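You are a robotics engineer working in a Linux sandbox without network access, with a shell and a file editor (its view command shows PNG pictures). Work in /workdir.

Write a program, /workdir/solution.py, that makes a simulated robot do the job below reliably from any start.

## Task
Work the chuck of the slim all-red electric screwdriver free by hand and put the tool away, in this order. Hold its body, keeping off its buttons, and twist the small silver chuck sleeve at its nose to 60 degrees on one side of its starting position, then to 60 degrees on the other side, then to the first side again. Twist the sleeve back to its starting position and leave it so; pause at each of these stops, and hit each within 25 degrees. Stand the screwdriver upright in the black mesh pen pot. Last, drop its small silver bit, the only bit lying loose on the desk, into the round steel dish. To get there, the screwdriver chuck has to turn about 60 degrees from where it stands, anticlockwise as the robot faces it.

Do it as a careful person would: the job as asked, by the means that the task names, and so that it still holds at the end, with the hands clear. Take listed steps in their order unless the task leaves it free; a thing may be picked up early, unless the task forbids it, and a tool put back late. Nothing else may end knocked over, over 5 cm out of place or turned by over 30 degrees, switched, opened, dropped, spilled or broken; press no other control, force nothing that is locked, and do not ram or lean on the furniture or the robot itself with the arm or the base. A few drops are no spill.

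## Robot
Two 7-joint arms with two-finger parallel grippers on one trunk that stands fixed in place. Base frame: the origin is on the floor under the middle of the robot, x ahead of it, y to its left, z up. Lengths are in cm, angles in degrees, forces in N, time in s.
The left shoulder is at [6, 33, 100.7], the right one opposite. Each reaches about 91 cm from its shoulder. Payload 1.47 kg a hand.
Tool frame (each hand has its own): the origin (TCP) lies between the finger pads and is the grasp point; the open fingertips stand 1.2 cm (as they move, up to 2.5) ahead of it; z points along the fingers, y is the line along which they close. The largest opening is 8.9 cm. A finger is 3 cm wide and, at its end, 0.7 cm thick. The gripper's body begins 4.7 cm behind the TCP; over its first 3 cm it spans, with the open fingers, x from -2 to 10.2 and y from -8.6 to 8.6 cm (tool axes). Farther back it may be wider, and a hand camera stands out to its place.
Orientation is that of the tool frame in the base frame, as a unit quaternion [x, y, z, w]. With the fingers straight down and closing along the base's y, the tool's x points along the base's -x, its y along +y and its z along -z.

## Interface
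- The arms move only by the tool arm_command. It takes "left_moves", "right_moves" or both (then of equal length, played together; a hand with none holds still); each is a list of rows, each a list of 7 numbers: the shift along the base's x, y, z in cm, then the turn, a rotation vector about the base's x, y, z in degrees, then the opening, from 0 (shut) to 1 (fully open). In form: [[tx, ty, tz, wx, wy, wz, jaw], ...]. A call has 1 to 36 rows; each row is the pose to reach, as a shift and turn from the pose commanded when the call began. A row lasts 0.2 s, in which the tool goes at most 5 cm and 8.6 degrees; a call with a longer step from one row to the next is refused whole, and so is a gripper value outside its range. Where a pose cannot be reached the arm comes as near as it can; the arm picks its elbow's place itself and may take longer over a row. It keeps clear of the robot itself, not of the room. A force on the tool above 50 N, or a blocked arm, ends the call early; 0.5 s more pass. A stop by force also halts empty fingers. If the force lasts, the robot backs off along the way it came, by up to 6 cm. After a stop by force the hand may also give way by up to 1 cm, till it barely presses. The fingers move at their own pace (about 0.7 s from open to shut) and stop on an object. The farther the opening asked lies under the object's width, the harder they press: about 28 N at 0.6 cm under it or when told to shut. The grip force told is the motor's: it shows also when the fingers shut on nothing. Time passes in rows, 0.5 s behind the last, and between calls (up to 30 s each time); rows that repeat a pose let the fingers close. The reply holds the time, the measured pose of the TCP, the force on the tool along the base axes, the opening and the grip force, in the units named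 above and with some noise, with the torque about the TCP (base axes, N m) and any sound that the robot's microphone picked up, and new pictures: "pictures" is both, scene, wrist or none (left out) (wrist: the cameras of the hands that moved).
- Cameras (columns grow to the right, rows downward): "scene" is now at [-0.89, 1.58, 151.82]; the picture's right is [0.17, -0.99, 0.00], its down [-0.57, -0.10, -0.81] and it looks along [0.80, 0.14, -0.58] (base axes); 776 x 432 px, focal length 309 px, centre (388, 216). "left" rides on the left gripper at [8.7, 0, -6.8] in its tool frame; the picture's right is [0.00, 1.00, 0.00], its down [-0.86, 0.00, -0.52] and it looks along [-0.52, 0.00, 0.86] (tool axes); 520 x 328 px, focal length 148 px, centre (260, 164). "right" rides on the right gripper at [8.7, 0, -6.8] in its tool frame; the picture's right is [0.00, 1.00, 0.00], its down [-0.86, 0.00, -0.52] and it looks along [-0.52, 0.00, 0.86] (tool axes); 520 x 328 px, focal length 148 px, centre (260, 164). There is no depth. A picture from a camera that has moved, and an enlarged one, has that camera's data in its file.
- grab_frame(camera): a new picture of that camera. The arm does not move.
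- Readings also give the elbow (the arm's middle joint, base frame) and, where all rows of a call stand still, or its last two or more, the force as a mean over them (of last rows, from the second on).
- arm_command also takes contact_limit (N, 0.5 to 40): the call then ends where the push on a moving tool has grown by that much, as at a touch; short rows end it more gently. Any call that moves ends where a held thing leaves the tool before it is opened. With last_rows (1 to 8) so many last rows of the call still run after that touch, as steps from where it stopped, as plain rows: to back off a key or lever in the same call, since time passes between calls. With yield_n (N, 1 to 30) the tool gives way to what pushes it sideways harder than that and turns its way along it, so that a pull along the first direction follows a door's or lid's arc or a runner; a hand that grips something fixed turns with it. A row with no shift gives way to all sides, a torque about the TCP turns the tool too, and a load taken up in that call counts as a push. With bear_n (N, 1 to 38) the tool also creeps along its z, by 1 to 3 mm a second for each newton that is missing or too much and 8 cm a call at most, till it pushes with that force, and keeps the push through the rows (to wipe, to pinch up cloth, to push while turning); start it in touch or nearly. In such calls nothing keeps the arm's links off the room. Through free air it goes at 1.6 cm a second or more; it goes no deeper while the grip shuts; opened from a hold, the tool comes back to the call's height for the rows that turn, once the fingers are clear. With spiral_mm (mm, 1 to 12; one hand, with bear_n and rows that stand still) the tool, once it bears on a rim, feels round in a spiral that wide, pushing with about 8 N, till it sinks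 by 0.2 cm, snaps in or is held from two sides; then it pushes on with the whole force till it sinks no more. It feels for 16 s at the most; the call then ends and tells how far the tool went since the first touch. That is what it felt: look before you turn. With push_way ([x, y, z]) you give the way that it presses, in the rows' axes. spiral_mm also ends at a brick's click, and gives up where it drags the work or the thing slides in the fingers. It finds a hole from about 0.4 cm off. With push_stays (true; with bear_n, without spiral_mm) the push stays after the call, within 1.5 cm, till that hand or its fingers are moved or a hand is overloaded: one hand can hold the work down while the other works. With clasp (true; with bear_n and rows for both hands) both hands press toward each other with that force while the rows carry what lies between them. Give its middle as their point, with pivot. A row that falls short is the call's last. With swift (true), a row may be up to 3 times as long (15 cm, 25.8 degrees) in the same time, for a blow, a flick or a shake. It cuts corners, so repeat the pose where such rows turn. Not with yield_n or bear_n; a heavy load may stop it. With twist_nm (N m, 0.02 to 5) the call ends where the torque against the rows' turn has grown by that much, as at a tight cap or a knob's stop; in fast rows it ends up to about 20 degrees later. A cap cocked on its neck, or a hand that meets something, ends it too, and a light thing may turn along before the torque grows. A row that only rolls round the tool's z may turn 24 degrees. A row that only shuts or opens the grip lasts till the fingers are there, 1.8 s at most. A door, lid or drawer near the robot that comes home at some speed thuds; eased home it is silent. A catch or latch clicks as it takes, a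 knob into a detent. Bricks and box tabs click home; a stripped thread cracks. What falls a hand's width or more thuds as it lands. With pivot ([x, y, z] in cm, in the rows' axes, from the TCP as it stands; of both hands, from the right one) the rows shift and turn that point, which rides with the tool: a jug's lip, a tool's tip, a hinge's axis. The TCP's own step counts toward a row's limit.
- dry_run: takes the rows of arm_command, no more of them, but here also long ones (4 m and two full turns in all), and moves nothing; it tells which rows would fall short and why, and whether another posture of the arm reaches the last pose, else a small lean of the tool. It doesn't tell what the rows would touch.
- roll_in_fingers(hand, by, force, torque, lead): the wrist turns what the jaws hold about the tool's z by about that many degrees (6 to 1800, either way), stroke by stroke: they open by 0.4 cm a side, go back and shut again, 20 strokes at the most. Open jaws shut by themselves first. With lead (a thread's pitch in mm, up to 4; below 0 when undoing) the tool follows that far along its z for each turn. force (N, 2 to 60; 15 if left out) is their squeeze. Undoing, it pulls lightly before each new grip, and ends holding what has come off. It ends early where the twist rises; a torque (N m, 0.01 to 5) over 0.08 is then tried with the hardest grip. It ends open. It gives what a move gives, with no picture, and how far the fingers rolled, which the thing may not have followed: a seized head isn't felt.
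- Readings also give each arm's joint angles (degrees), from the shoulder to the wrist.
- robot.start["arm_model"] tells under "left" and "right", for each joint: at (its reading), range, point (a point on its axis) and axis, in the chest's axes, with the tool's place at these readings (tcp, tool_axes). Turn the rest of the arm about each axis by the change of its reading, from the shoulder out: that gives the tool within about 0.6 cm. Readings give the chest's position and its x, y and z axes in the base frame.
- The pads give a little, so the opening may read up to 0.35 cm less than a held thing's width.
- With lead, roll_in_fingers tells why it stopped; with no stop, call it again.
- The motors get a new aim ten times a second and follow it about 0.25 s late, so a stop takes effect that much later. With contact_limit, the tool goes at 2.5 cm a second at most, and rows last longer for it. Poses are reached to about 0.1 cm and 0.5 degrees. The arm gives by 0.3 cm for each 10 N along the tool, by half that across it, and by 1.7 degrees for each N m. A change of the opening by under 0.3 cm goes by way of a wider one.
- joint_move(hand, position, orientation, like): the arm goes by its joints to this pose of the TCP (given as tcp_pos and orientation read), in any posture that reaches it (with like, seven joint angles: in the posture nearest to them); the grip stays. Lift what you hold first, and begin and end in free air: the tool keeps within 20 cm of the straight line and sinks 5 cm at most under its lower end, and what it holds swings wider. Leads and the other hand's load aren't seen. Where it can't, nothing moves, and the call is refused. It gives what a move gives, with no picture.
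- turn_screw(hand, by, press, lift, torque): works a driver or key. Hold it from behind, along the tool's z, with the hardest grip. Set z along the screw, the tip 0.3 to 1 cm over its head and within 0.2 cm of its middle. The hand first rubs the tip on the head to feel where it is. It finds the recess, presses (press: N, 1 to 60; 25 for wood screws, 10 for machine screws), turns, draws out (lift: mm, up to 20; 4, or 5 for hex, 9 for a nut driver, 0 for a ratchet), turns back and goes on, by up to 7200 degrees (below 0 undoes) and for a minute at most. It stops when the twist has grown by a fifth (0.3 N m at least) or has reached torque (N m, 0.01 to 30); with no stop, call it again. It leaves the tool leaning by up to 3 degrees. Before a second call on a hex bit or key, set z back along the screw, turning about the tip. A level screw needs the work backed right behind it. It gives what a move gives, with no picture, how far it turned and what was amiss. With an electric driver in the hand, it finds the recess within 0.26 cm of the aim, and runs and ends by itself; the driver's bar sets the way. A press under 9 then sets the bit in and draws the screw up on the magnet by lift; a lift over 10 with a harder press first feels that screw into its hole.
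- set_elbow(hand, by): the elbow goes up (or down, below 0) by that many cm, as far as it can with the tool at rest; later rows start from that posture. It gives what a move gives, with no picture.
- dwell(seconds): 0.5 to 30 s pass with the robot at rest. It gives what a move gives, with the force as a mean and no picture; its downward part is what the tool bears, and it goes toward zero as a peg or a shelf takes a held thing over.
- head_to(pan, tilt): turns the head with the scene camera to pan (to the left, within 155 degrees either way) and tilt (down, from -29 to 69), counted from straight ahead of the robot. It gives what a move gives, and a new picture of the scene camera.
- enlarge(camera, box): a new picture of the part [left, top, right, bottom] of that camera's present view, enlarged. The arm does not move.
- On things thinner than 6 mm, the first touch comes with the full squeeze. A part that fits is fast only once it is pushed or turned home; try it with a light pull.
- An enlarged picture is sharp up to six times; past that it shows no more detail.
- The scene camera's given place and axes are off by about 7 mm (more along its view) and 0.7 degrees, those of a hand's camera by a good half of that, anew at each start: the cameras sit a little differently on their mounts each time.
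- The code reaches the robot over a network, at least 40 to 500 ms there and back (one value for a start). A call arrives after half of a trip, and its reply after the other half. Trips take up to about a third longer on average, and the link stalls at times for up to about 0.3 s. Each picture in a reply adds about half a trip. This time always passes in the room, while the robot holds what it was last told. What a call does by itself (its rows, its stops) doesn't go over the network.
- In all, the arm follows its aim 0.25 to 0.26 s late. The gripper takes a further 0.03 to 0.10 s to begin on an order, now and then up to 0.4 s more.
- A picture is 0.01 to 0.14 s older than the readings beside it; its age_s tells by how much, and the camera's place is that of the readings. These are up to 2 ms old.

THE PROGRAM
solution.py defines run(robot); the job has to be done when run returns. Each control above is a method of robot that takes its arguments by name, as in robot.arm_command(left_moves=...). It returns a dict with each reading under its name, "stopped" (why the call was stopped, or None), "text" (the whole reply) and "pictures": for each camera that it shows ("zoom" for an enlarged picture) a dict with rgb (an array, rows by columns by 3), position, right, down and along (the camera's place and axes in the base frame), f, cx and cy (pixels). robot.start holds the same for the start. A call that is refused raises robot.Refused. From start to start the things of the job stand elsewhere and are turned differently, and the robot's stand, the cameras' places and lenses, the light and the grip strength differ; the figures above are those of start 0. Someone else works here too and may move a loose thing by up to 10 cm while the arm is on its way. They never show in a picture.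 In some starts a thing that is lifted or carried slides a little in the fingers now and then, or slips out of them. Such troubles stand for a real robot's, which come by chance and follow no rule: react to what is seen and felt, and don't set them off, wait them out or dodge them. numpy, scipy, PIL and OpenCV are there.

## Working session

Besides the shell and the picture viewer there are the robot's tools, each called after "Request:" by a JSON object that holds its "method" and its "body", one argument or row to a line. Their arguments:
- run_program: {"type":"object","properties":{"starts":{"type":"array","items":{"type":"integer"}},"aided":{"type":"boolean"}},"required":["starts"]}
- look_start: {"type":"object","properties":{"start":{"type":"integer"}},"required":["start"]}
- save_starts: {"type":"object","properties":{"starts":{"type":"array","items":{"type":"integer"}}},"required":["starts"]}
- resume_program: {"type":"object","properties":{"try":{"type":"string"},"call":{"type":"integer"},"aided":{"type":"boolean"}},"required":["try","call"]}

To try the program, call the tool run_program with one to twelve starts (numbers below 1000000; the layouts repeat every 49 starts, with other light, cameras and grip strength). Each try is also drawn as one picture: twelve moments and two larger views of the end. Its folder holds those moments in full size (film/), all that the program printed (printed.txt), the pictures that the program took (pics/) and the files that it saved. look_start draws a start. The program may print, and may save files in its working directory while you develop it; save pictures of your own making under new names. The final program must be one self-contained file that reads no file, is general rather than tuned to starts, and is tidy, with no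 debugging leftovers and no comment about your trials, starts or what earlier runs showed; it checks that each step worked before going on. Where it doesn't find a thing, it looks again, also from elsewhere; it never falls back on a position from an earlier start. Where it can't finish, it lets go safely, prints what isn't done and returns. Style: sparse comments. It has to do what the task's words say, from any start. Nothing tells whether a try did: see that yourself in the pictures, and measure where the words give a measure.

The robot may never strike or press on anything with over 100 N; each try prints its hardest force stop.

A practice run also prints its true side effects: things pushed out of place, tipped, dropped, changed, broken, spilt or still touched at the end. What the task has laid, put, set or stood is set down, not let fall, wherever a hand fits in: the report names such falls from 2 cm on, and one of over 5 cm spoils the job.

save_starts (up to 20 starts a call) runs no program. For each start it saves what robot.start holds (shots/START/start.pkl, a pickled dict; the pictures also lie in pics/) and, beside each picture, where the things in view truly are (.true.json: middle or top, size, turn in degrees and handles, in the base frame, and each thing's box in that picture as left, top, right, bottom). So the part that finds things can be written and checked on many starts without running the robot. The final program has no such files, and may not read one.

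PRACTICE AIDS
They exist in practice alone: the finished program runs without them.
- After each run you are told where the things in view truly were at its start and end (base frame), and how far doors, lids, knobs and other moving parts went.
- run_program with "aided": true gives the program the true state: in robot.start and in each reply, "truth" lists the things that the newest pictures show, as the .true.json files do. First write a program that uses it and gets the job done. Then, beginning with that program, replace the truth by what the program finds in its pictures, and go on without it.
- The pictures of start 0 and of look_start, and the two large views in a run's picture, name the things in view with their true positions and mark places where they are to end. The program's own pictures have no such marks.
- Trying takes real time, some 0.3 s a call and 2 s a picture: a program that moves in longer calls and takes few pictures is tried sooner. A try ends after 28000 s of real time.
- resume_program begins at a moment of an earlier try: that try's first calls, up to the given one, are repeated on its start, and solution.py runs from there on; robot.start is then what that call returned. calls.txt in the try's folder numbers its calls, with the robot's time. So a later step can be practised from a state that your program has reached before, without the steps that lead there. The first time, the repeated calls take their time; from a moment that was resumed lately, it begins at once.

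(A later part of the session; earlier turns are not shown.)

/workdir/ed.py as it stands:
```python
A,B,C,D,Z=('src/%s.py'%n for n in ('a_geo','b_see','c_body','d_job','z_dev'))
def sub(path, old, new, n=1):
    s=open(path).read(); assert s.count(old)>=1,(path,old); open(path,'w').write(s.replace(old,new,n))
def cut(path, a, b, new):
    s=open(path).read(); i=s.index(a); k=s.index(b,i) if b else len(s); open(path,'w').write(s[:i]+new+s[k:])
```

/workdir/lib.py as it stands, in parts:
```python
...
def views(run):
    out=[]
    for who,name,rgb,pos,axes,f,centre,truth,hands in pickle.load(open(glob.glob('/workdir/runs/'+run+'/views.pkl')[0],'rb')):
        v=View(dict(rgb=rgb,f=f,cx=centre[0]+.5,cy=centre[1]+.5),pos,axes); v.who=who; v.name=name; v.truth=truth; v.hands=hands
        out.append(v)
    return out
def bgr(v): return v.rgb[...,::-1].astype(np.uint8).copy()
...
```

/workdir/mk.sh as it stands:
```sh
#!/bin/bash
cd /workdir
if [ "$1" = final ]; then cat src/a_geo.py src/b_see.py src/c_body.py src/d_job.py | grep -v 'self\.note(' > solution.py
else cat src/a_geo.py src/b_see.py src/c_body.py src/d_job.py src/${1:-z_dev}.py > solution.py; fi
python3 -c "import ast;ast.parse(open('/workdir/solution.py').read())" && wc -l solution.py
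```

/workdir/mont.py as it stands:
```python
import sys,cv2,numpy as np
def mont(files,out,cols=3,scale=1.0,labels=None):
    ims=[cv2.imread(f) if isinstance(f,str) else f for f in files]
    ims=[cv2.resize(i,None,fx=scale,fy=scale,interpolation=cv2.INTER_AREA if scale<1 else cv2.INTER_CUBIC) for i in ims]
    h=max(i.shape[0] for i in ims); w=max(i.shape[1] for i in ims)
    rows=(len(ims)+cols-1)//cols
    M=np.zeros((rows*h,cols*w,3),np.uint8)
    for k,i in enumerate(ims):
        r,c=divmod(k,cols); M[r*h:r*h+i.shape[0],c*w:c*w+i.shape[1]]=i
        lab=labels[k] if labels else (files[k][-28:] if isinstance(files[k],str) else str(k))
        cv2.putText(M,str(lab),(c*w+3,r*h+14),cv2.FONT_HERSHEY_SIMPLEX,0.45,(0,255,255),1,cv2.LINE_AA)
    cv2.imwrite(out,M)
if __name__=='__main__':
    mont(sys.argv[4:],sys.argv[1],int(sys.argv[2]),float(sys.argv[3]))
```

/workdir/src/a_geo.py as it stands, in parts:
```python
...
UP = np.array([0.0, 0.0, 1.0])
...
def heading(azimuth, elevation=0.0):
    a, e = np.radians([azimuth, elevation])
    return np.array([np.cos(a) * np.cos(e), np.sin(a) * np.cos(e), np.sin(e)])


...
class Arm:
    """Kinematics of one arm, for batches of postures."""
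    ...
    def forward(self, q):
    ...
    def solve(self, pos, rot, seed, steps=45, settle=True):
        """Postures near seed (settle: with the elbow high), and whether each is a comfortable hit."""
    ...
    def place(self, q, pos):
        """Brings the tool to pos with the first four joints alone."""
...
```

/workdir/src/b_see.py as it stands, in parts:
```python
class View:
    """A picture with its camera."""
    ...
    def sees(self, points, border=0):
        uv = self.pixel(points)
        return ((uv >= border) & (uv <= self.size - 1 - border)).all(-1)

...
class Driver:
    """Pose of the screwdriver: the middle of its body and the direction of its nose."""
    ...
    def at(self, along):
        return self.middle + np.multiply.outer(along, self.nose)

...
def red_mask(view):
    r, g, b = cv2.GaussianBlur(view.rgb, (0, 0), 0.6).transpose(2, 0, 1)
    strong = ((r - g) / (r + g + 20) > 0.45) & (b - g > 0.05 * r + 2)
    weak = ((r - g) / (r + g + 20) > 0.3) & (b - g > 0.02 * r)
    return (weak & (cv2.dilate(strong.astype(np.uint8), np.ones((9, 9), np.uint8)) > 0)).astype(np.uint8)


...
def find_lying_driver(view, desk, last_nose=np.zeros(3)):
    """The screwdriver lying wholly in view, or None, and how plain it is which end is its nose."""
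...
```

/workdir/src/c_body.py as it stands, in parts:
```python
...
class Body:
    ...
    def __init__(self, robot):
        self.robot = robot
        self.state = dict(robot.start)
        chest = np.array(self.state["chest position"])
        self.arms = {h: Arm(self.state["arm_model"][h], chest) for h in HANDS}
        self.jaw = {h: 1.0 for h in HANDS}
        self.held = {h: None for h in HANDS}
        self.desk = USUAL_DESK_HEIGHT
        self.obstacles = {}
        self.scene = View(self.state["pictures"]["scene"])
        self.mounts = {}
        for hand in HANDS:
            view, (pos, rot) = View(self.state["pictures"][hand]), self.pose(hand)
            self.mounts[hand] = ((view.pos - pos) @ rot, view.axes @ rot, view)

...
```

View /workdir/m.png

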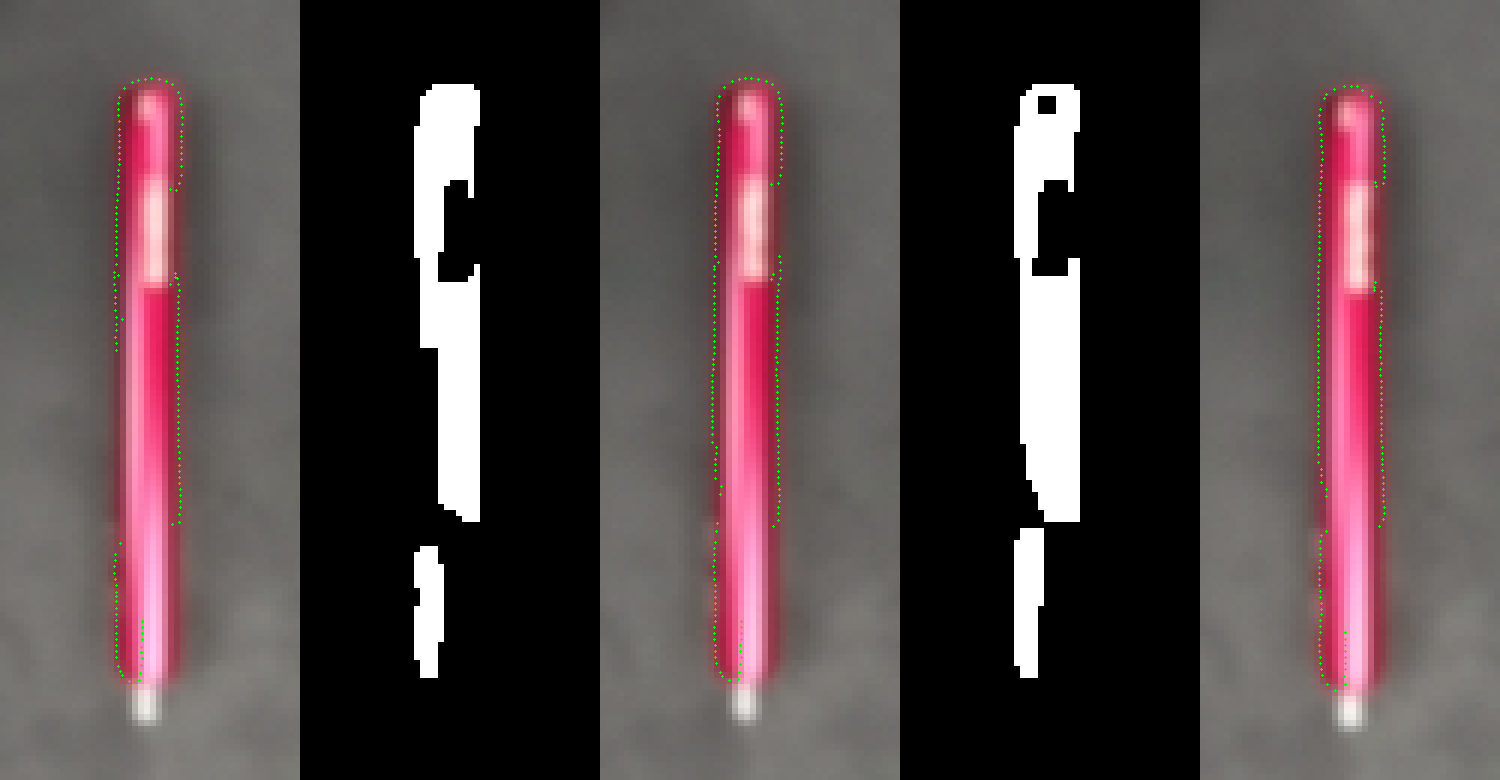

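```bash
cd /workdir && sed -n 78,86p runs/026_start30/calls.txt && cat > src/x6.py <<'EOF'


def run(robot):
    np.set_printoptions(precision=1, suppress=True, linewidth=200)
    import pickle
    model = MODEL
    arm = Arm(model, np.array(robot.start["chest position"]))
    st = dict(robot.start)
    q0 = np.array(st["right_joint angles"]); print("q0", q0)

    def go(q, tag, like=True):
        pos, rot = (v[0] for v in arm.forward(q)[:2])
        try:
            r = robot.joint_move(hand="right", position=pos.tolist(), orientation=Rotation.from_matrix(rot).as_quat().tolist(), **({"like": q.tolist()} if like else {}))
            print(tag, "ok", np.array(r["right_joint angles"]) - q); return True
        except robot.Refused as e:
            print(tag, "REFUSED", str(e)[:80]); return False
    g = np.array([17.11, 16.27, 9.64, 118.39, 58.66, 38.9, 85.12])
    for k in (1, 1, 0.75, 0.5, 0.25):
        if go(q0 + k * (g - q0), "share %.2f" % k): go(q0, " back")
    p, R = (v[0] for v in arm.forward(g)[:2])
    for up in (1, 2, 4, 8):
        if go(arm.solve(p + up * UP, R, g, 20, False)[0][0], "end up %d" % up): go(q0, " back")
    for j in range(7):
        q = q0.copy(); q[j] = g[j]; q = arm.place([q], p[None] + UP)[0]
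        if go(q, "joint %d" % (j + 1)): go(q0, " back")
EOF
python3 - <<'EOF'
import pickle
s=pickle.load(open('/workdir/shots/30/start.pkl','rb'))
m=s['arm_model']['right']
import numpy as np
m={k:np.array(v).tolist() for k,v in m.items()}
t=open('/workdir/src/x6.py').read().replace('model = MODEL','model = %r'%m); open('/workdir/src/x6.py','w').write(t)
EOF
./mk.sh x6
```

```text
78 111.0 s joint_move
79 111.2 s enlarge
80 111.6 s enlarge
81 112.0 s enlarge
82 114.4 s joint_move
83 118.3 s dwell
84 118.5 s grab_frame
85 118.8 s grab_frame
86 120.6 s dwell
1570 solution.py
```

Request:
{"method": "resume_program", "body": {
  "try": "026_start30",
  "call": 82,
  "aided": true
}}

```text
start 30: the program ran to its end; ended at 140 s after 25 calls; force stops 0; side effects: screwdriver is still touched; picture: runs/027_start30/film.png
truly, at the start (base frame, cm): red electric screwdriver middle [63.4, -18.5, 75.9], turned -178.0 degrees; pen pot top [50.0, -33.7, 75.4], turned -114.0 degrees; dish top [52.9, 23.5, 76.4], turned -135.0 degrees; pen pot middle [50.0, -33.7, 79.9], turned -114.0 degrees; steel parts dish middle [52.9, 23.5, 77.1], turned -135.0 degrees; keyboard down arrow key middle [76.4, 14.7, 77.1], slid to -0.0 (shut 0.0, open 0.3); keyboard left arrow key middle [76.4, 16.6, 77.1], slid to -0.0 (shut 0.0, open 0.3); keyboard right arrow key middle [76.4, 12.8, 77.1], slid to -0.0 (shut 0.0, open 0.3); keyboard second alt key middle [76.5, 22.4, 77.1], slid to -0.0 (shut 0.0, open 0.3); drive adapter cable middle [70.7, 33.3, 75.5]; keyboard up arrow key middle [78.3, 14.7, 77.2], slid to -0.0 (shut 0.0, open 0.3); keyboard second shift key middle [78.3, 17.3, 77.2], slid to -0.0 (shut 0.0, open 0.3); marker pen middle [72.5,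 -31.0, 75.9], turned -84.0 degrees
truly, at the end (base frame, cm): red electric screwdriver middle [54.4, 0.7, 86.4], turned 19.0 degrees; pen pot top [50.0, -33.7, 75.4], turned -114.0 degrees; fitted cross bit middle [51.6, 10.0, 75.2], turned -90.0 degrees; dish top [52.9, 23.5, 76.4], turned -135.0 degrees; steel parts dish middle [52.9, 23.5, 77.1], turned -135.0 degrees; black wireless mouse middle [79.9, 3.2, 77.2], turned -86.0 degrees; black adapter plug middle [74.5, -15.6, 75.4], turned -160.0 degrees; keyboard down arrow key middle [76.4, 14.7, 77.1], slid to -0.0 (shut 0.0, open 0.3); small pocket drive middle [79.3, 9.3, 76.0], turned -77.0 degrees; keyboard left arrow key middle [76.4, 16.6, 77.1], slid to -0.0 (shut 0.0, open 0.3); mouse menu button middle [82.5, 2.2, 78.7], slid to -0.0 (shut 0.0, open 0.1); mouse main button middle [82.4, 4.6, 78.7], slid to -0.0 (shut 0.0, open 0.1); keyboard second control key middle [76.4, 18.6, 77.1], slid to -0.0 (shut 0.0, open 0.3); keyboard second shift key middle [78.3, 17.3, 77.2], slid to -0.0 (shut 0.0, open 0.3); keyboard fn key middle [76.5, 20.5, 77.1], slid to -0.0 (shut 0.0, open 0.3); keyboard enter key middle [80.2, 15.9, 77.4], slid to -0.0 (shut 0.0, open 0.3)
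truly, parts that move: keyboard down arrow key slides from 0 (shut) to 3 (open) mm: -0 at the start, -0 to -0 on the way, -0 at the end; keyboard left arrow key slides from 0 (shut) to 3 (open) mm: -0 at the start, -0 to -0 on the way, -0 at the end; keyboard right arrow key slides from 0 (shut) to 3 (open) mm: -0 at the start, -0 to -0 on the way, -0 at the end; keyboard second alt key slides from 0 (shut) to 3 (open) mm: -0 at the start, -0 to -0 on the way, -0 at the end; keyboard up arrow key slides from 0 (shut) to 3 (open) mm: -0 at the start, -0 to -0 on the way, -0 at the end; keyboard second shift key slides from 0 (shut) to 3 (open) mm: -0 at the start, -0 to -0 on the way, -0 at the end; mouse menu button slides from 0 (shut) to 1 (open) mm: -0 at the start, -0 to -0 on the way, -0 at the end; mouse main button slides from 0 (shut) to 1 (open) mm: -0 at the start, -0 to -0 on the way, -0 at the end
q0 [ 47.2  16.6   1.9 127.5  73.6 -16.7 126.1]
share 1.00 REFUSED it found no way there; nothing moved
share 1.00 REFUSED it found no way there; nothing moved
share 0.75 REFUSED it found no way there; nothing moved
share 0.50 ok [ 0.6  0.1 -0.6  0.1 -0.5 -0.1  0.8]
 back ok [-5.3  0.2  5.7  0.  -0.5 -1.6 -0.4]
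share 0.25 ok [-0.5 -0.   0.7  0.2 -0.3 -0.4  0.2]
 back ok [-1.4  0.   1.5  0.2 -0.5 -0.3  0.5]
end up 1 REFUSED it found no way there; nothing moved
end up 2 REFUSED it found no way there; nothing moved
end up 4 REFUSED it found no way there; nothing moved
end up 8 ok [ 0.4  0.  -0.6 -0.1  0.3  0.3 -0.1]
 back ok [-1.7  0.1  2.  -0.1  0.6 -0.5 -0.8]
joint 1 ok [ 0.5 -0.1 -0.5  0.2 -0.3  0.1  0.4]
 back ok [-1.7  0.1  1.8 -0.8  2.6 -0.1 -3. ]
joint 2 ok [-2.3  0.   2.4 -0.4  1.8 -0.1 -2.3]
 back ok [-3.8  0.1  3.9  0.1 -0.9 -0.9  0.2]
joint 3 ok [ 0.4 -0.1 -0.5 -0.1  0.7  0.3 -0.6]
 back ok [-2.9  0.   3.1 -0.2  0.7 -0.6 -1.2]
joint 4 ok [-1.2  0.4  1.5 -1.3  4.1 -0.1 -4.5]
 back ok [-2.9  0.1  3.1 -0.2  0.9 -0.6 -1.4]
joint 5 ok [-2.   0.   2.3  0.1  0.2 -0.6 -0.3]
 back ok [ 2.   0.  -2.2  0.6 -2.1  0.2  2.3]
joint 6 REFUSED it found no way there; nothing moved
joint 7 ok [ 0.1  0.  -0.1 -0.   0.3  0.1 -0.3]
 back ok [-1.1  0.3  1.2 -0.8  2.7 -0.2 -2.9]
```

```bash
cd /workdir && cat > t_drv.py <<'EOF'
exec(open('lib.py').read())
import multiprocessing as mp
def one(run):
    out=[]
    try: vs=views(run)
    except Exception: return out
    last=None
    for i,v in enumerate(vs):
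        t=v.truth.get('red electric screwdriver')
        if v.who[-1]!='see_driver' or not t or abs(t['centre'][2]-75.9)>0.3: continue
        d=Driver(t['centre'],heading(t['yaw']))
        if not v.sees(d.at(np.array([-9,9])),3).all(): continue
        key=(v.name,tuple(np.round(v.pos)),round(v.f))
        if key in [o[0] for o in out]: continue
        f,plain=find_lying_driver(v,75.0)
        out.append((key,run,i,v.name,v.f>400 if v.name=='scene' else v.f>160,None if f is None else (np.linalg.norm((f.middle-d.middle)[:2]),f.nose@d.nose,plain)))
    return out
runs=[r.split('/')[2-1] for r in sorted(glob.glob('runs/0[12]*/views.pkl'))]
with mp.Pool(4) as p: res=sum(p.map(one,runs),[])
for cam in (False,True):
  for zoom in (False,True):
    r=[x for x in res if (x[3]!='scene')==cam and x[4]==zoom]; ok=np.array([x[5] for x in r if x[5]])
    print('hand' if cam else 'scene','zoom' if zoom else 'wide',len(r),'missed',[(x[1],x[2]) for x in r if not x[5]][:12],'err',np.percentile(ok[:,0],[50,90,100]),'flipped',[(x[1],x[2],round(x[5][2],2)) for x in r if x[5] and x[5][1]<0 and zoom], 'weak',(ok[:,2]<0.2).sum())
EOF
nproc; time python3 t_drv.py
python3 - <<'EOF'
exec(open('ed.py').read())
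sub(B,'''    return (weak & (cv2.dilate(strong.astype(np.uint8), np.ones((9, 9), np.uint8)) > 0)).astype(np.uint8)
''','''    glare = (r > 200) & (r - g > 45) & (b - g > 15)
    strong |= glare & (b < r)
    return ((weak | strong) & (cv2.dilate(strong.astype(np.uint8), np.ones((9, 9), np.uint8)) > 0)).astype(np.uint8)
''')
EOF
time python3 t_drv.py
```

```text
2
Still running in the background as job /tmp/bash_jobs.1000/cce32918f6be (pid 5585).
```

```bash
cd /workdir && cat /tmp/bash_jobs.1000/cce32918f6be/stdout; ps aux --sort=-%cpu | head -6 | cut -c1-150; free -g; ls runs/0[12]*/views.pkl | wc -l; du -shc runs/0[12]*/views.pkl | tail -1
```

```text
2
USER       PID %CPU %MEM    VSZ   RSS TTY      STAT START   TIME COMMAND
root         1  0.3  0.3  65432 13288 ?        S<Ll 18:08   1:04 /process_api --firecracker-init --addr 0.0.0.0:2024 --max-ws-buffer-size 32768 --bloc
               total        used        free      shared  buff/cache   available
Mem:               3           0           3           0           0           3
Swap:              0           0           0
51
3.6G	total
```

```bash
cd /workdir && kill -- -$(cat /tmp/bash_jobs.1000/cce32918f6be/pid); sleep 1; grep -c glare src/b_see.py; cat > t_cache.py <<'EOF'
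exec(open('lib.py').read())
import os
out=[]
for path in sorted(glob.glob('runs/0[12]*/views.pkl')):
    seen=set(); n=0
    for i,(who,name,rgb,pos,axes,f,centre,truth,hands) in enumerate(pickle.load(open(path,'rb'))):
        t=truth.get('red electric screwdriver')
        if who[-1]!='see_driver' or not t or abs(t['centre'][2]-75.9)>0.3: continue
        key=(name,tuple(np.round(pos)),round(f))
        if key in seen or n>14: continue
        seen.add(key); n+=1
        out.append((path.split('/')[1],i,name,rgb,pos,axes,f,centre,t))
pickle.dump(out,open('drv_cache.pkl','wb')); print(len(out))
EOF
timeout 200 python3 t_cache.py; cat > t_drv.py <<'EOF'
exec(open('lib.py').read())
res=[]
for run,i,name,rgb,pos,axes,f,centre,t in pickle.load(open('drv_cache.pkl','rb')):
    v=View(dict(rgb=rgb,f=f,cx=centre[0]+.5,cy=centre[1]+.5),pos,axes)
    d=Driver(t['centre'],heading(t['yaw']))
    if not v.sees(d.at(np.array([-9,9])),3).all(): continue
    g,plain=find_lying_driver(v,75.0)
    res.append((None,run,i,name,v.f>400 if name=='scene' else v.f>170,None if g is None else (np.linalg.norm((g.middle-d.middle)[:2]),g.nose@d.nose,plain)))
for cam in (False,True):
  for zoom in (False,True):
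    r=[x for x in res if (x[3]!='scene')==cam and x[4]==zoom]; ok=np.array([x[5] for x in r if x[5]])
    print('hand' if cam else 'scene','zoom' if zoom else 'wide',len(r),'missed',[(x[1],x[2]) for x in r if not x[5]][:12],'err',np.percentile(ok[:,0],[50,90,100]),'flipped',[(x[1],x[2],round(x[5][2],2)) for x in r if x[5] and x[5][1]<0 and zoom], 'weak',(ok[:,2]<0.2).sum())
EOF
time timeout 250 python3 t_drv.py
```

```text
0
349
scene wide 101 missed [('023_start28', 14)] err [1.36 2.34 2.69] flipped [] weak 0
scene zoom 110 missed [] err [1.27 2.41 3.02] flipped [] weak 0
hand wide 67 missed [('026_start30', 50), ('026_start30', 73)] err [0.09 0.18 0.37] flipped [] weak 5
hand zoom 71 missed [] err [0.08 0.17 0.2 ] flipped [] weak 3
real	0m22.479s
user	0m22.028s
sys	0m0.788s
```

```bash
cd /workdir && python3 - <<'EOF'
exec(open('ed.py').read())
sub(B,'''    return (weak & (cv2.dilate(strong.astype(np.uint8), np.ones((9, 9), np.uint8)) > 0)).astype(np.uint8)
''','''    glare = (r > 190) & (r - g > 40) & (b - g > 12) & (b < r)
    return ((weak | glare) & (cv2.dilate((strong | glare).astype(np.uint8), np.ones((9, 9), np.uint8)) > 0)).astype(np.uint8)
''')
EOF
timeout 250 python3 t_drv.py; cat > t1.py <<'EOF'
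exec(open('lib.py').read())
ims=[]
for run,i,name,rgb,pos,axes,f,centre,t in pickle.load(open('drv_cache.pkl','rb')):
    v=View(dict(rgb=rgb,f=f,cx=centre[0]+.5,cy=centre[1]+.5),pos,axes)
    d=Driver(t['centre'],heading(t['yaw']))
    if not v.sees(d.at(np.array([-9,9])),3).all() or (name=='scene' and run!='023_start28'): continue
    g,plain=find_lying_driver(v,75.0)
    if plain<0.2:
        print(run,i,name,f,plain); ims.append(cv2.resize(bgr(v),(520,328)))
while len(ims)%3: ims.append(ims[0]*0)
cv2.imwrite('m.png',np.vstack([np.hstack(ims[k:k+3]) for k in range(0,len(ims),3)]))
EOF
python3 t1.py
```

```text
scene wide 101 missed [] err [1.35 2.34 2.69] flipped [] weak 0
scene zoom 110 missed [] err [1.27 2.41 3.02] flipped [] weak 0
hand wide 67 missed [] err [0.1  0.18 0.38] flipped [] weak 0
hand zoom 71 missed [] err [0.08 0.17 0.2 ] flipped [] weak 0Traceback (most recent call last):
  File "/workdir/t1.py", line 11, in <module>
    cv2.imwrite('m.png',np.vstack([np.hstack(ims[k:k+3]) for k in range(0,len(ims),3)]))
                        ~~~~~~~~~^^^^^^^^^^^^^^^^^^^^^^^^^^^^^^^^^^^^^^^^^^^^^^^^^^^^^^
    return _nx.concatenate(arrs, 0, dtype=dtype, casting=casting)
           ~~~~~~~~~~~~~~~^^^^^^^^^^^^^^^^^^^^^^^^^^^^^^^^^^^^^^^
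ValueError: need at least one array to concatenate
```

View /workdir/m.png

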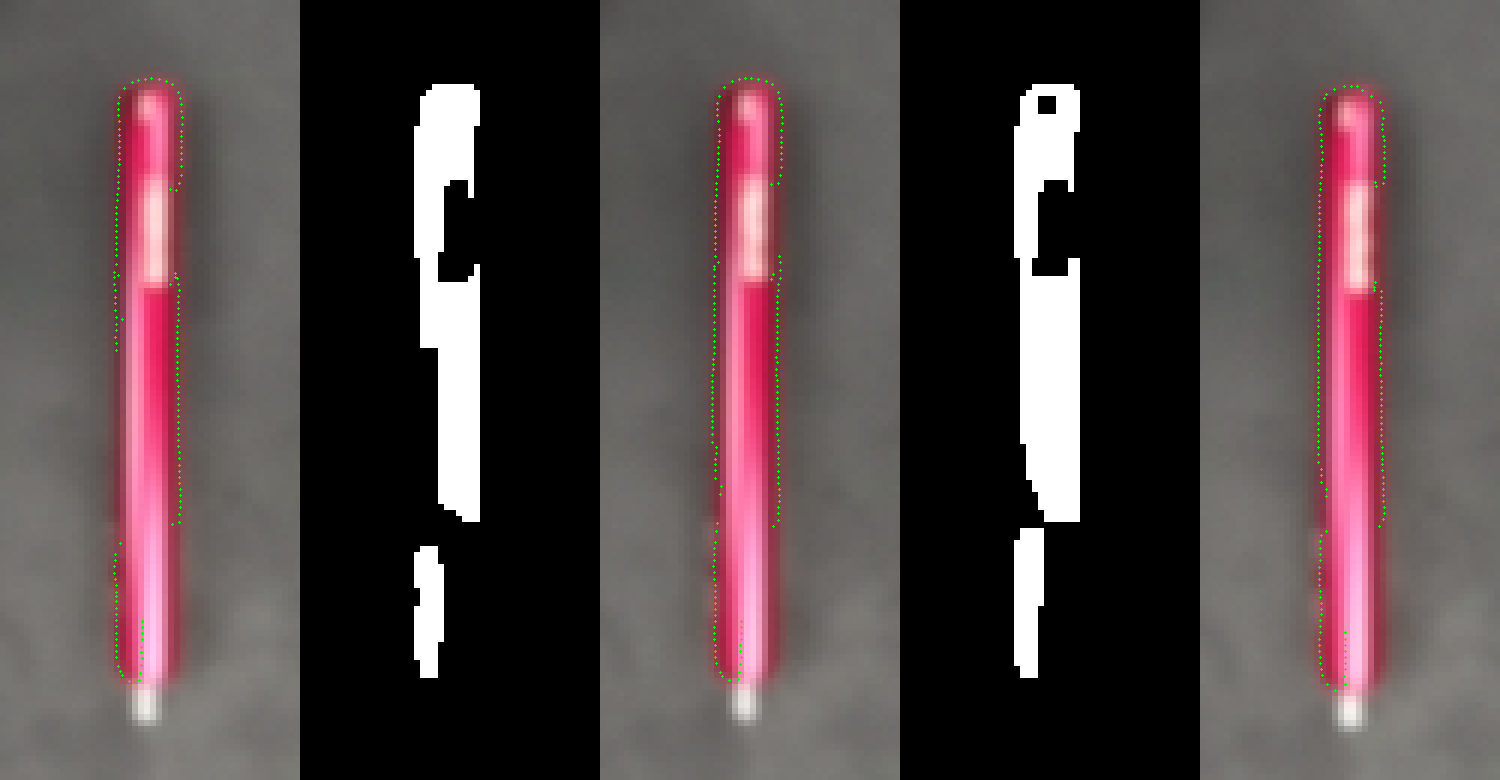

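```bash
cd /workdir && grep -h " grip " runs/0[12]*/log.txt | awk '{print $(NF-1)}' | sort -n | tail -12 | tr '\n' ' '; echo; grep -H " grip " runs/0[12]*/log.txt | awk '$(NF-1)>3.8' | cut -c1-110; cat > t1.py <<'EOF'
import pickle,glob,numpy as np
np.set_printoptions(precision=1,suppress=True)
for path in sorted(glob.glob('runs/0[12]*/views.pkl')):
    last={}
    for who,name,rgb,pos,axes,f,centre,truth,hands in pickle.load(open(path,'rb')):
        for k,t in truth.items():
            c=np.array(t['centre'])
            if k in last and np.linalg.norm(c-last[k])>2.6 and abs(c[2]-last[k][2])<0.2 and 'screwdriver ' not in k and c[2]<80.5 and k!='dish': print(path.split('/')[1],k,last[k],c,who,name)
            last[k]=c
EOF
timeout 300 python3 t1.py | cut -c1-150 | head -40
```

```text
2.32 2.41 2.44 2.44 2.45 2.5 2.53 2.55 2.7 2.82 2.98 3.06 
014_start4 fitted cross bit [56.6 15.  75.2] [56.6  9.9 75.2] ['run', 'stow_bit'] left
018_start24 fitted cross bit [56.6 15.  75.2] [58.6 20.3 75.2] ['attempt', 'recover'] left
018_start40 fitted cross bit [56.6 20.  75.2] [61.7 17.5 75.2] ['pick_bit', 'close_on_bit'] left
019_start41 fitted cross bit [56.6 15.  75.2] [56.6 19.9 75.2] ['<module>', 'run'] left
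019_start41 fitted cross bit [57.1 19.9 75.2] [56.9 28.7 75.2] ['<module>', 'run'] left
019_start41 steel parts dish [57.6 38.1 77.1] [58.  46.7 77.1] ['<module>', 'run'] left
019_start41 fitted cross bit [56.4 28.7 75.2] [56.5 31.3 75.2] ['<module>', 'run'] left
020_start27 fitted cross bit [56.6 15.  75.2] [61.2 18.7 75.2] ['see_bit', 'see_bit'] left
023_start23 fitted cross bit [56.6 15.  75.2] [63.1 17.6 75.2] ['see_bit', 'see_bit'] left
025_start25 fitted cross bit [51.6 15.  75.2] [63.8 32.3 75.2] ['attempt', 'recover'] left
026_start30 fitted cross bit [51.6 10.  75.2] [46.1 17.9 75.2] ['see_bit', 'see_bit'] left
```

```bash
cd /workdir && cat > t1.py <<'EOF'
import pickle,glob,numpy as np
np.set_printoptions(precision=1,suppress=True)
for run in ('026_start30','023_start23','020_start27'):
    last=None; print(run)
    for who,name,rgb,pos,axes,f,centre,truth,hands in pickle.load(open('runs/%s/views.pkl'%run,'rb')):
        t=truth.get('fitted cross bit')
        if t and (t['centre'],t['yaw'])!=last: print('  ',who,t['centre'],t['yaw'],hands['left'][0]); last=(t['centre'],t['yaw'])
EOF
python3 t1.py; grep -E "bit|aside|DROP" runs/026_start30/log.txt | grep -v TRUTH | cut -c1-120; grep -E "bit|aside|DROP" runs/023_start23/log.txt | grep -v TRUTH | cut -c1-120; grep -E "bit|aside|DROP" runs/020_start27/log.txt | grep -v TRUTH | cut -c1-120
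```

```text
026_start30
   ['see_vessel', 'see_vessel'] [51.6, 10.0, 75.2] -90.0 [ 30.   55.  107.7]
   ['see_bit', 'see_bit'] [46.1, 17.9, 75.2] -77.0 [51.6  9.8 87.3]
   ['see_vessel', 'see_vessel'] [52.9, 23.5, 82.2] -67.0 [53.  23.4 84.7]
   ['stow_bit', 'shows_in_dish'] [53.0, 23.4, 76.6] -60.0 [53.1 23.3 87.3]
023_start23
   ['see_driver', 'see_driver'] [56.6, 15.0, 75.2] -90.0 [ 30.   55.  107.6]
   ['see_bit', 'see_bit'] [63.1, 17.6, 75.2] 87.0 [56.6 14.8 87.3]
   ['see_vessel', 'see_vessel'] [63.7, 44.5, 82.4] 120.0 [63.9 44.2 84.6]
   ['see_vessel', 'see_vessel'] [63.8, 44.5, 82.4] 120.0 [63.9 44.2 84.6]
   ['attempt', 'recover'] [63.6, 45.4, 76.6] 84.0 [63.9 44.4 79.3]
020_start27
   ['see_driver', 'see_driver'] [56.6, 15.0, 75.2] -90.0 [ 30.   55.  107.7]
   ['see_bit', 'see_bit'] [61.2, 18.7, 75.2] -83.0 [56.6 15.  87.3]
16 t=9 see_bit scene [-2.04 -0.    0.01]
655 t=844 see_bit scene [-1.84  0.3  -0.  ]
661 t=854 see_bit left [ 0.02 -0.15 -0.  ]
666 t=859 aside [-0. -0.  0.]
671 t=868 bit shut [ 0.04 -0.13  0.15] 2.31 [-0.3  0.2  0.6]
678 t=875 see_bit left [ 0.06  0.01 -0.  ]
687 t=881 see_bit left [ 0.11 -0.02 -0.  ]
692 t=886 aside [-2.71 -2.21  0.  ]
698 t=899 bit shut [-0.    0.04  0.29] 2.74 [ 0.   0.  -0.6]
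14 t=14 see_bit scene [ 1.74 -0.52  0.01]
40 t=63 DROP driver [64.27 -4.48 87.6 ] ['work_screwdriver', 'twist_chuck', 'go_to_station', 'travel']
77 t=121 DROP driver [58.82 -4.91 88.89] ['work_screwdriver', 'twist_chuck', 'go_to_station', 'travel']
111 t=174 DROP driver [61.07 -0.98 81.01] ['work_screwdriver', 'twist_chuck', 'go_to_station', 'travel']
203 t=325 see_bit scene [ 1.7  -0.47 -0.01]
209 t=339 see_bit left [-0.02 -0.18 -0.01]
214 t=346 aside [-0. -0.  0.]
220 t=357 bit shut [-0.05  0.07  0.17] 2.2 [-1.2 -0.4 -0.3]
227 t=365 see_bit left [ 0.07 -0.17 -0.01]
236 t=373 see_bit left [-0.01 -0.12 -0.01]
241 t=380 aside [-0. -0.  0.]
247 t=392 bit shut [-0.11 -0.07  0.16] 2.78 [0.  1.6 0. ]
251 t=397 DROP bit [63.87 44.25 84.63] ['attempt', 'stow_bit', 'lower_bit', 'line']
253 t=408 SETBACK the bit slipped out [('left', 2.25, array([63.84, 44.41, 79.32])), ('right', 3.0, array([ 30.04, -55. 
276 t=423 see_bit scene None
15 t=10 see_bit scene [ 1.15 -1.11  0.01]
134 t=169 see_bit scene [ 1.23 -1.15 -0.02]
140 t=179 see_bit left [ 0.03  0.05 -0.02]
151 t=193 bit shut [0.05 0.04 0.18] 2.28 [-0.6  0.3  1.6]
158 t=199 see_bit left [ 0.11 -0.04 -0.02]
167 t=205 see_bit left [ 0.12 -0.06 -0.02]
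180 t=218 see_bit left [ 0.11 -0.04 -0.02]
193 t=230 see_bit left [ 0.11 -0.04 -0.02]
201 t=240 SETBACK the bit could not be taken [('left', 3.95, array([61.33, 18.61, 87.31])), ('right', 3.01, array([ 30.0
226 t=250 see_bit scene None
241 t=261 see_bit scene None
257 t=273 see_bit left None
274 t=285 see_bit scene None
289 t=296 see_bit left None
305 t=307 see_bit scene None
309 t=319 see_bit left [-0.05  0.04 -0.02]
317 t=332 see_bit left [ 0.09 -0.03 -0.02]
330 t=345 see_bit left [ 0.11 -0.07 -0.02]
343 t=358 see_bit left [ 0.09 -0.04 -0.02]
356 t=370 see_bit left [ 0.09 -0.05 -0.02]
369 t=383 see_bit left [ 0.11 -0.07 -0.02]
377 t=392 SETBACK the bit could not be taken [('left', 4.0, array([61.16, 18.72, 87.19])), ('right', 3.01, array([ 30.03
402 t=402 see_bit scene None
417 t=413 see_bit scene None
433 t=424 see_bit left None
450 t=437 see_bit scene None
465 t=448 see_bit left None
481 t=460 see_bit scene None
485 t=472 see_bit left [-0.05 -0.09 -0.02]
493 t=485 see_bit left [ 0.08 -0.06 -0.02]
506 t=498 see_bit left [ 0.1  -0.05 -0.02]
519 t=510 see_bit left [ 0.13 -0.08 -0.02]
532 t=523 see_bit left [ 0.12 -0.06 -0.02]
545 t=536 see_bit left [ 0.1  -0.07 -0.02]
553 t=545 SETBACK the bit could not be taken [('left', 4.02, array([61.31, 18.66, 87.35])), ('right', 3.01, array([ 30.0
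578 t=556 see_bit scene None
593 t=567 see_bit scene None
609 t=579 see_bit left None
626 t=592 see_bit scene None
641 t=603 see_bit left None
657 t=616 see_bit scene None
661 t=628 see_bit left [-0.03 -0.04 -0.02]
669 t=640 see_bit left [ 0.12 -0.05 -0.02]
682 t=652 see_bit left [ 0.11 -0.08 -0.02]
695 t=665 see_bit left [ 0.13 -0.04 -0.02]
708 t=678 see_bit left [ 0.11 -0.05 -0.02]
721 t=690 see_bit left [ 0.1  -0.04 -0.02]
729 t=700 SETBACK the bit could not be taken [('left', 4.0, array([61.07, 18.56, 87.2 ])), ('right', 3.01, array([ 30.  
754 t=711 see_bit scene None
769 t=721 see_bit scene None
785 t=733 see_bit left None
802 t=747 see_bit scene None
817 t=757 see_bit left None
833 t=769 see_bit scene None
837 t=782 see_bit left [ 0.    0.03 -0.02]
845 t=792 see_bit left [ 0.1  -0.07 -0.02]
858 t=806 see_bit left [ 0.13 -0.07 -0.02]
871 t=819 see_bit left [ 0.12 -0.08 -0.02]
884 t=831 see_bit left [ 0.11 -0.06 -0.02]
897 t=844 see_bit left [ 0.1  -0.04 -0.02]
905 t=854 SETBACK the bit could not be taken [('left', 3.99, array([61.15, 18.33, 87.37])), ('right', 3.01, array([ 30.0
930 t=865 see_bit scene None
945 t=876 see_bit scene None
961 t=888 see_bit left None
978 t=902 see_bit scene None
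993 t=913 see_bit left None
1009 t=925 see_bit scene None
1013 t=938 see_bit left [-0.06 -0.05 -0.02]
1021 t=951 see_bit left [ 0.12 -0.07 -0.02]
1034 t=963 see_bit left [ 0.13 -0.06 -0.02]
1047 t=976 see_bit left [ 0.12 -0.03 -0.02]
1060 t=988 see_bit left [ 0.12 -0.08 -0.02]
1073 t=1001 see_bit left [ 0.09 -0.07 -0.02]
1081 t=1010 SETBACK the bit could not be taken [('left', 3.97, array([61.15, 18.66, 87.18])), ('right', 3.01, array([ 30
```

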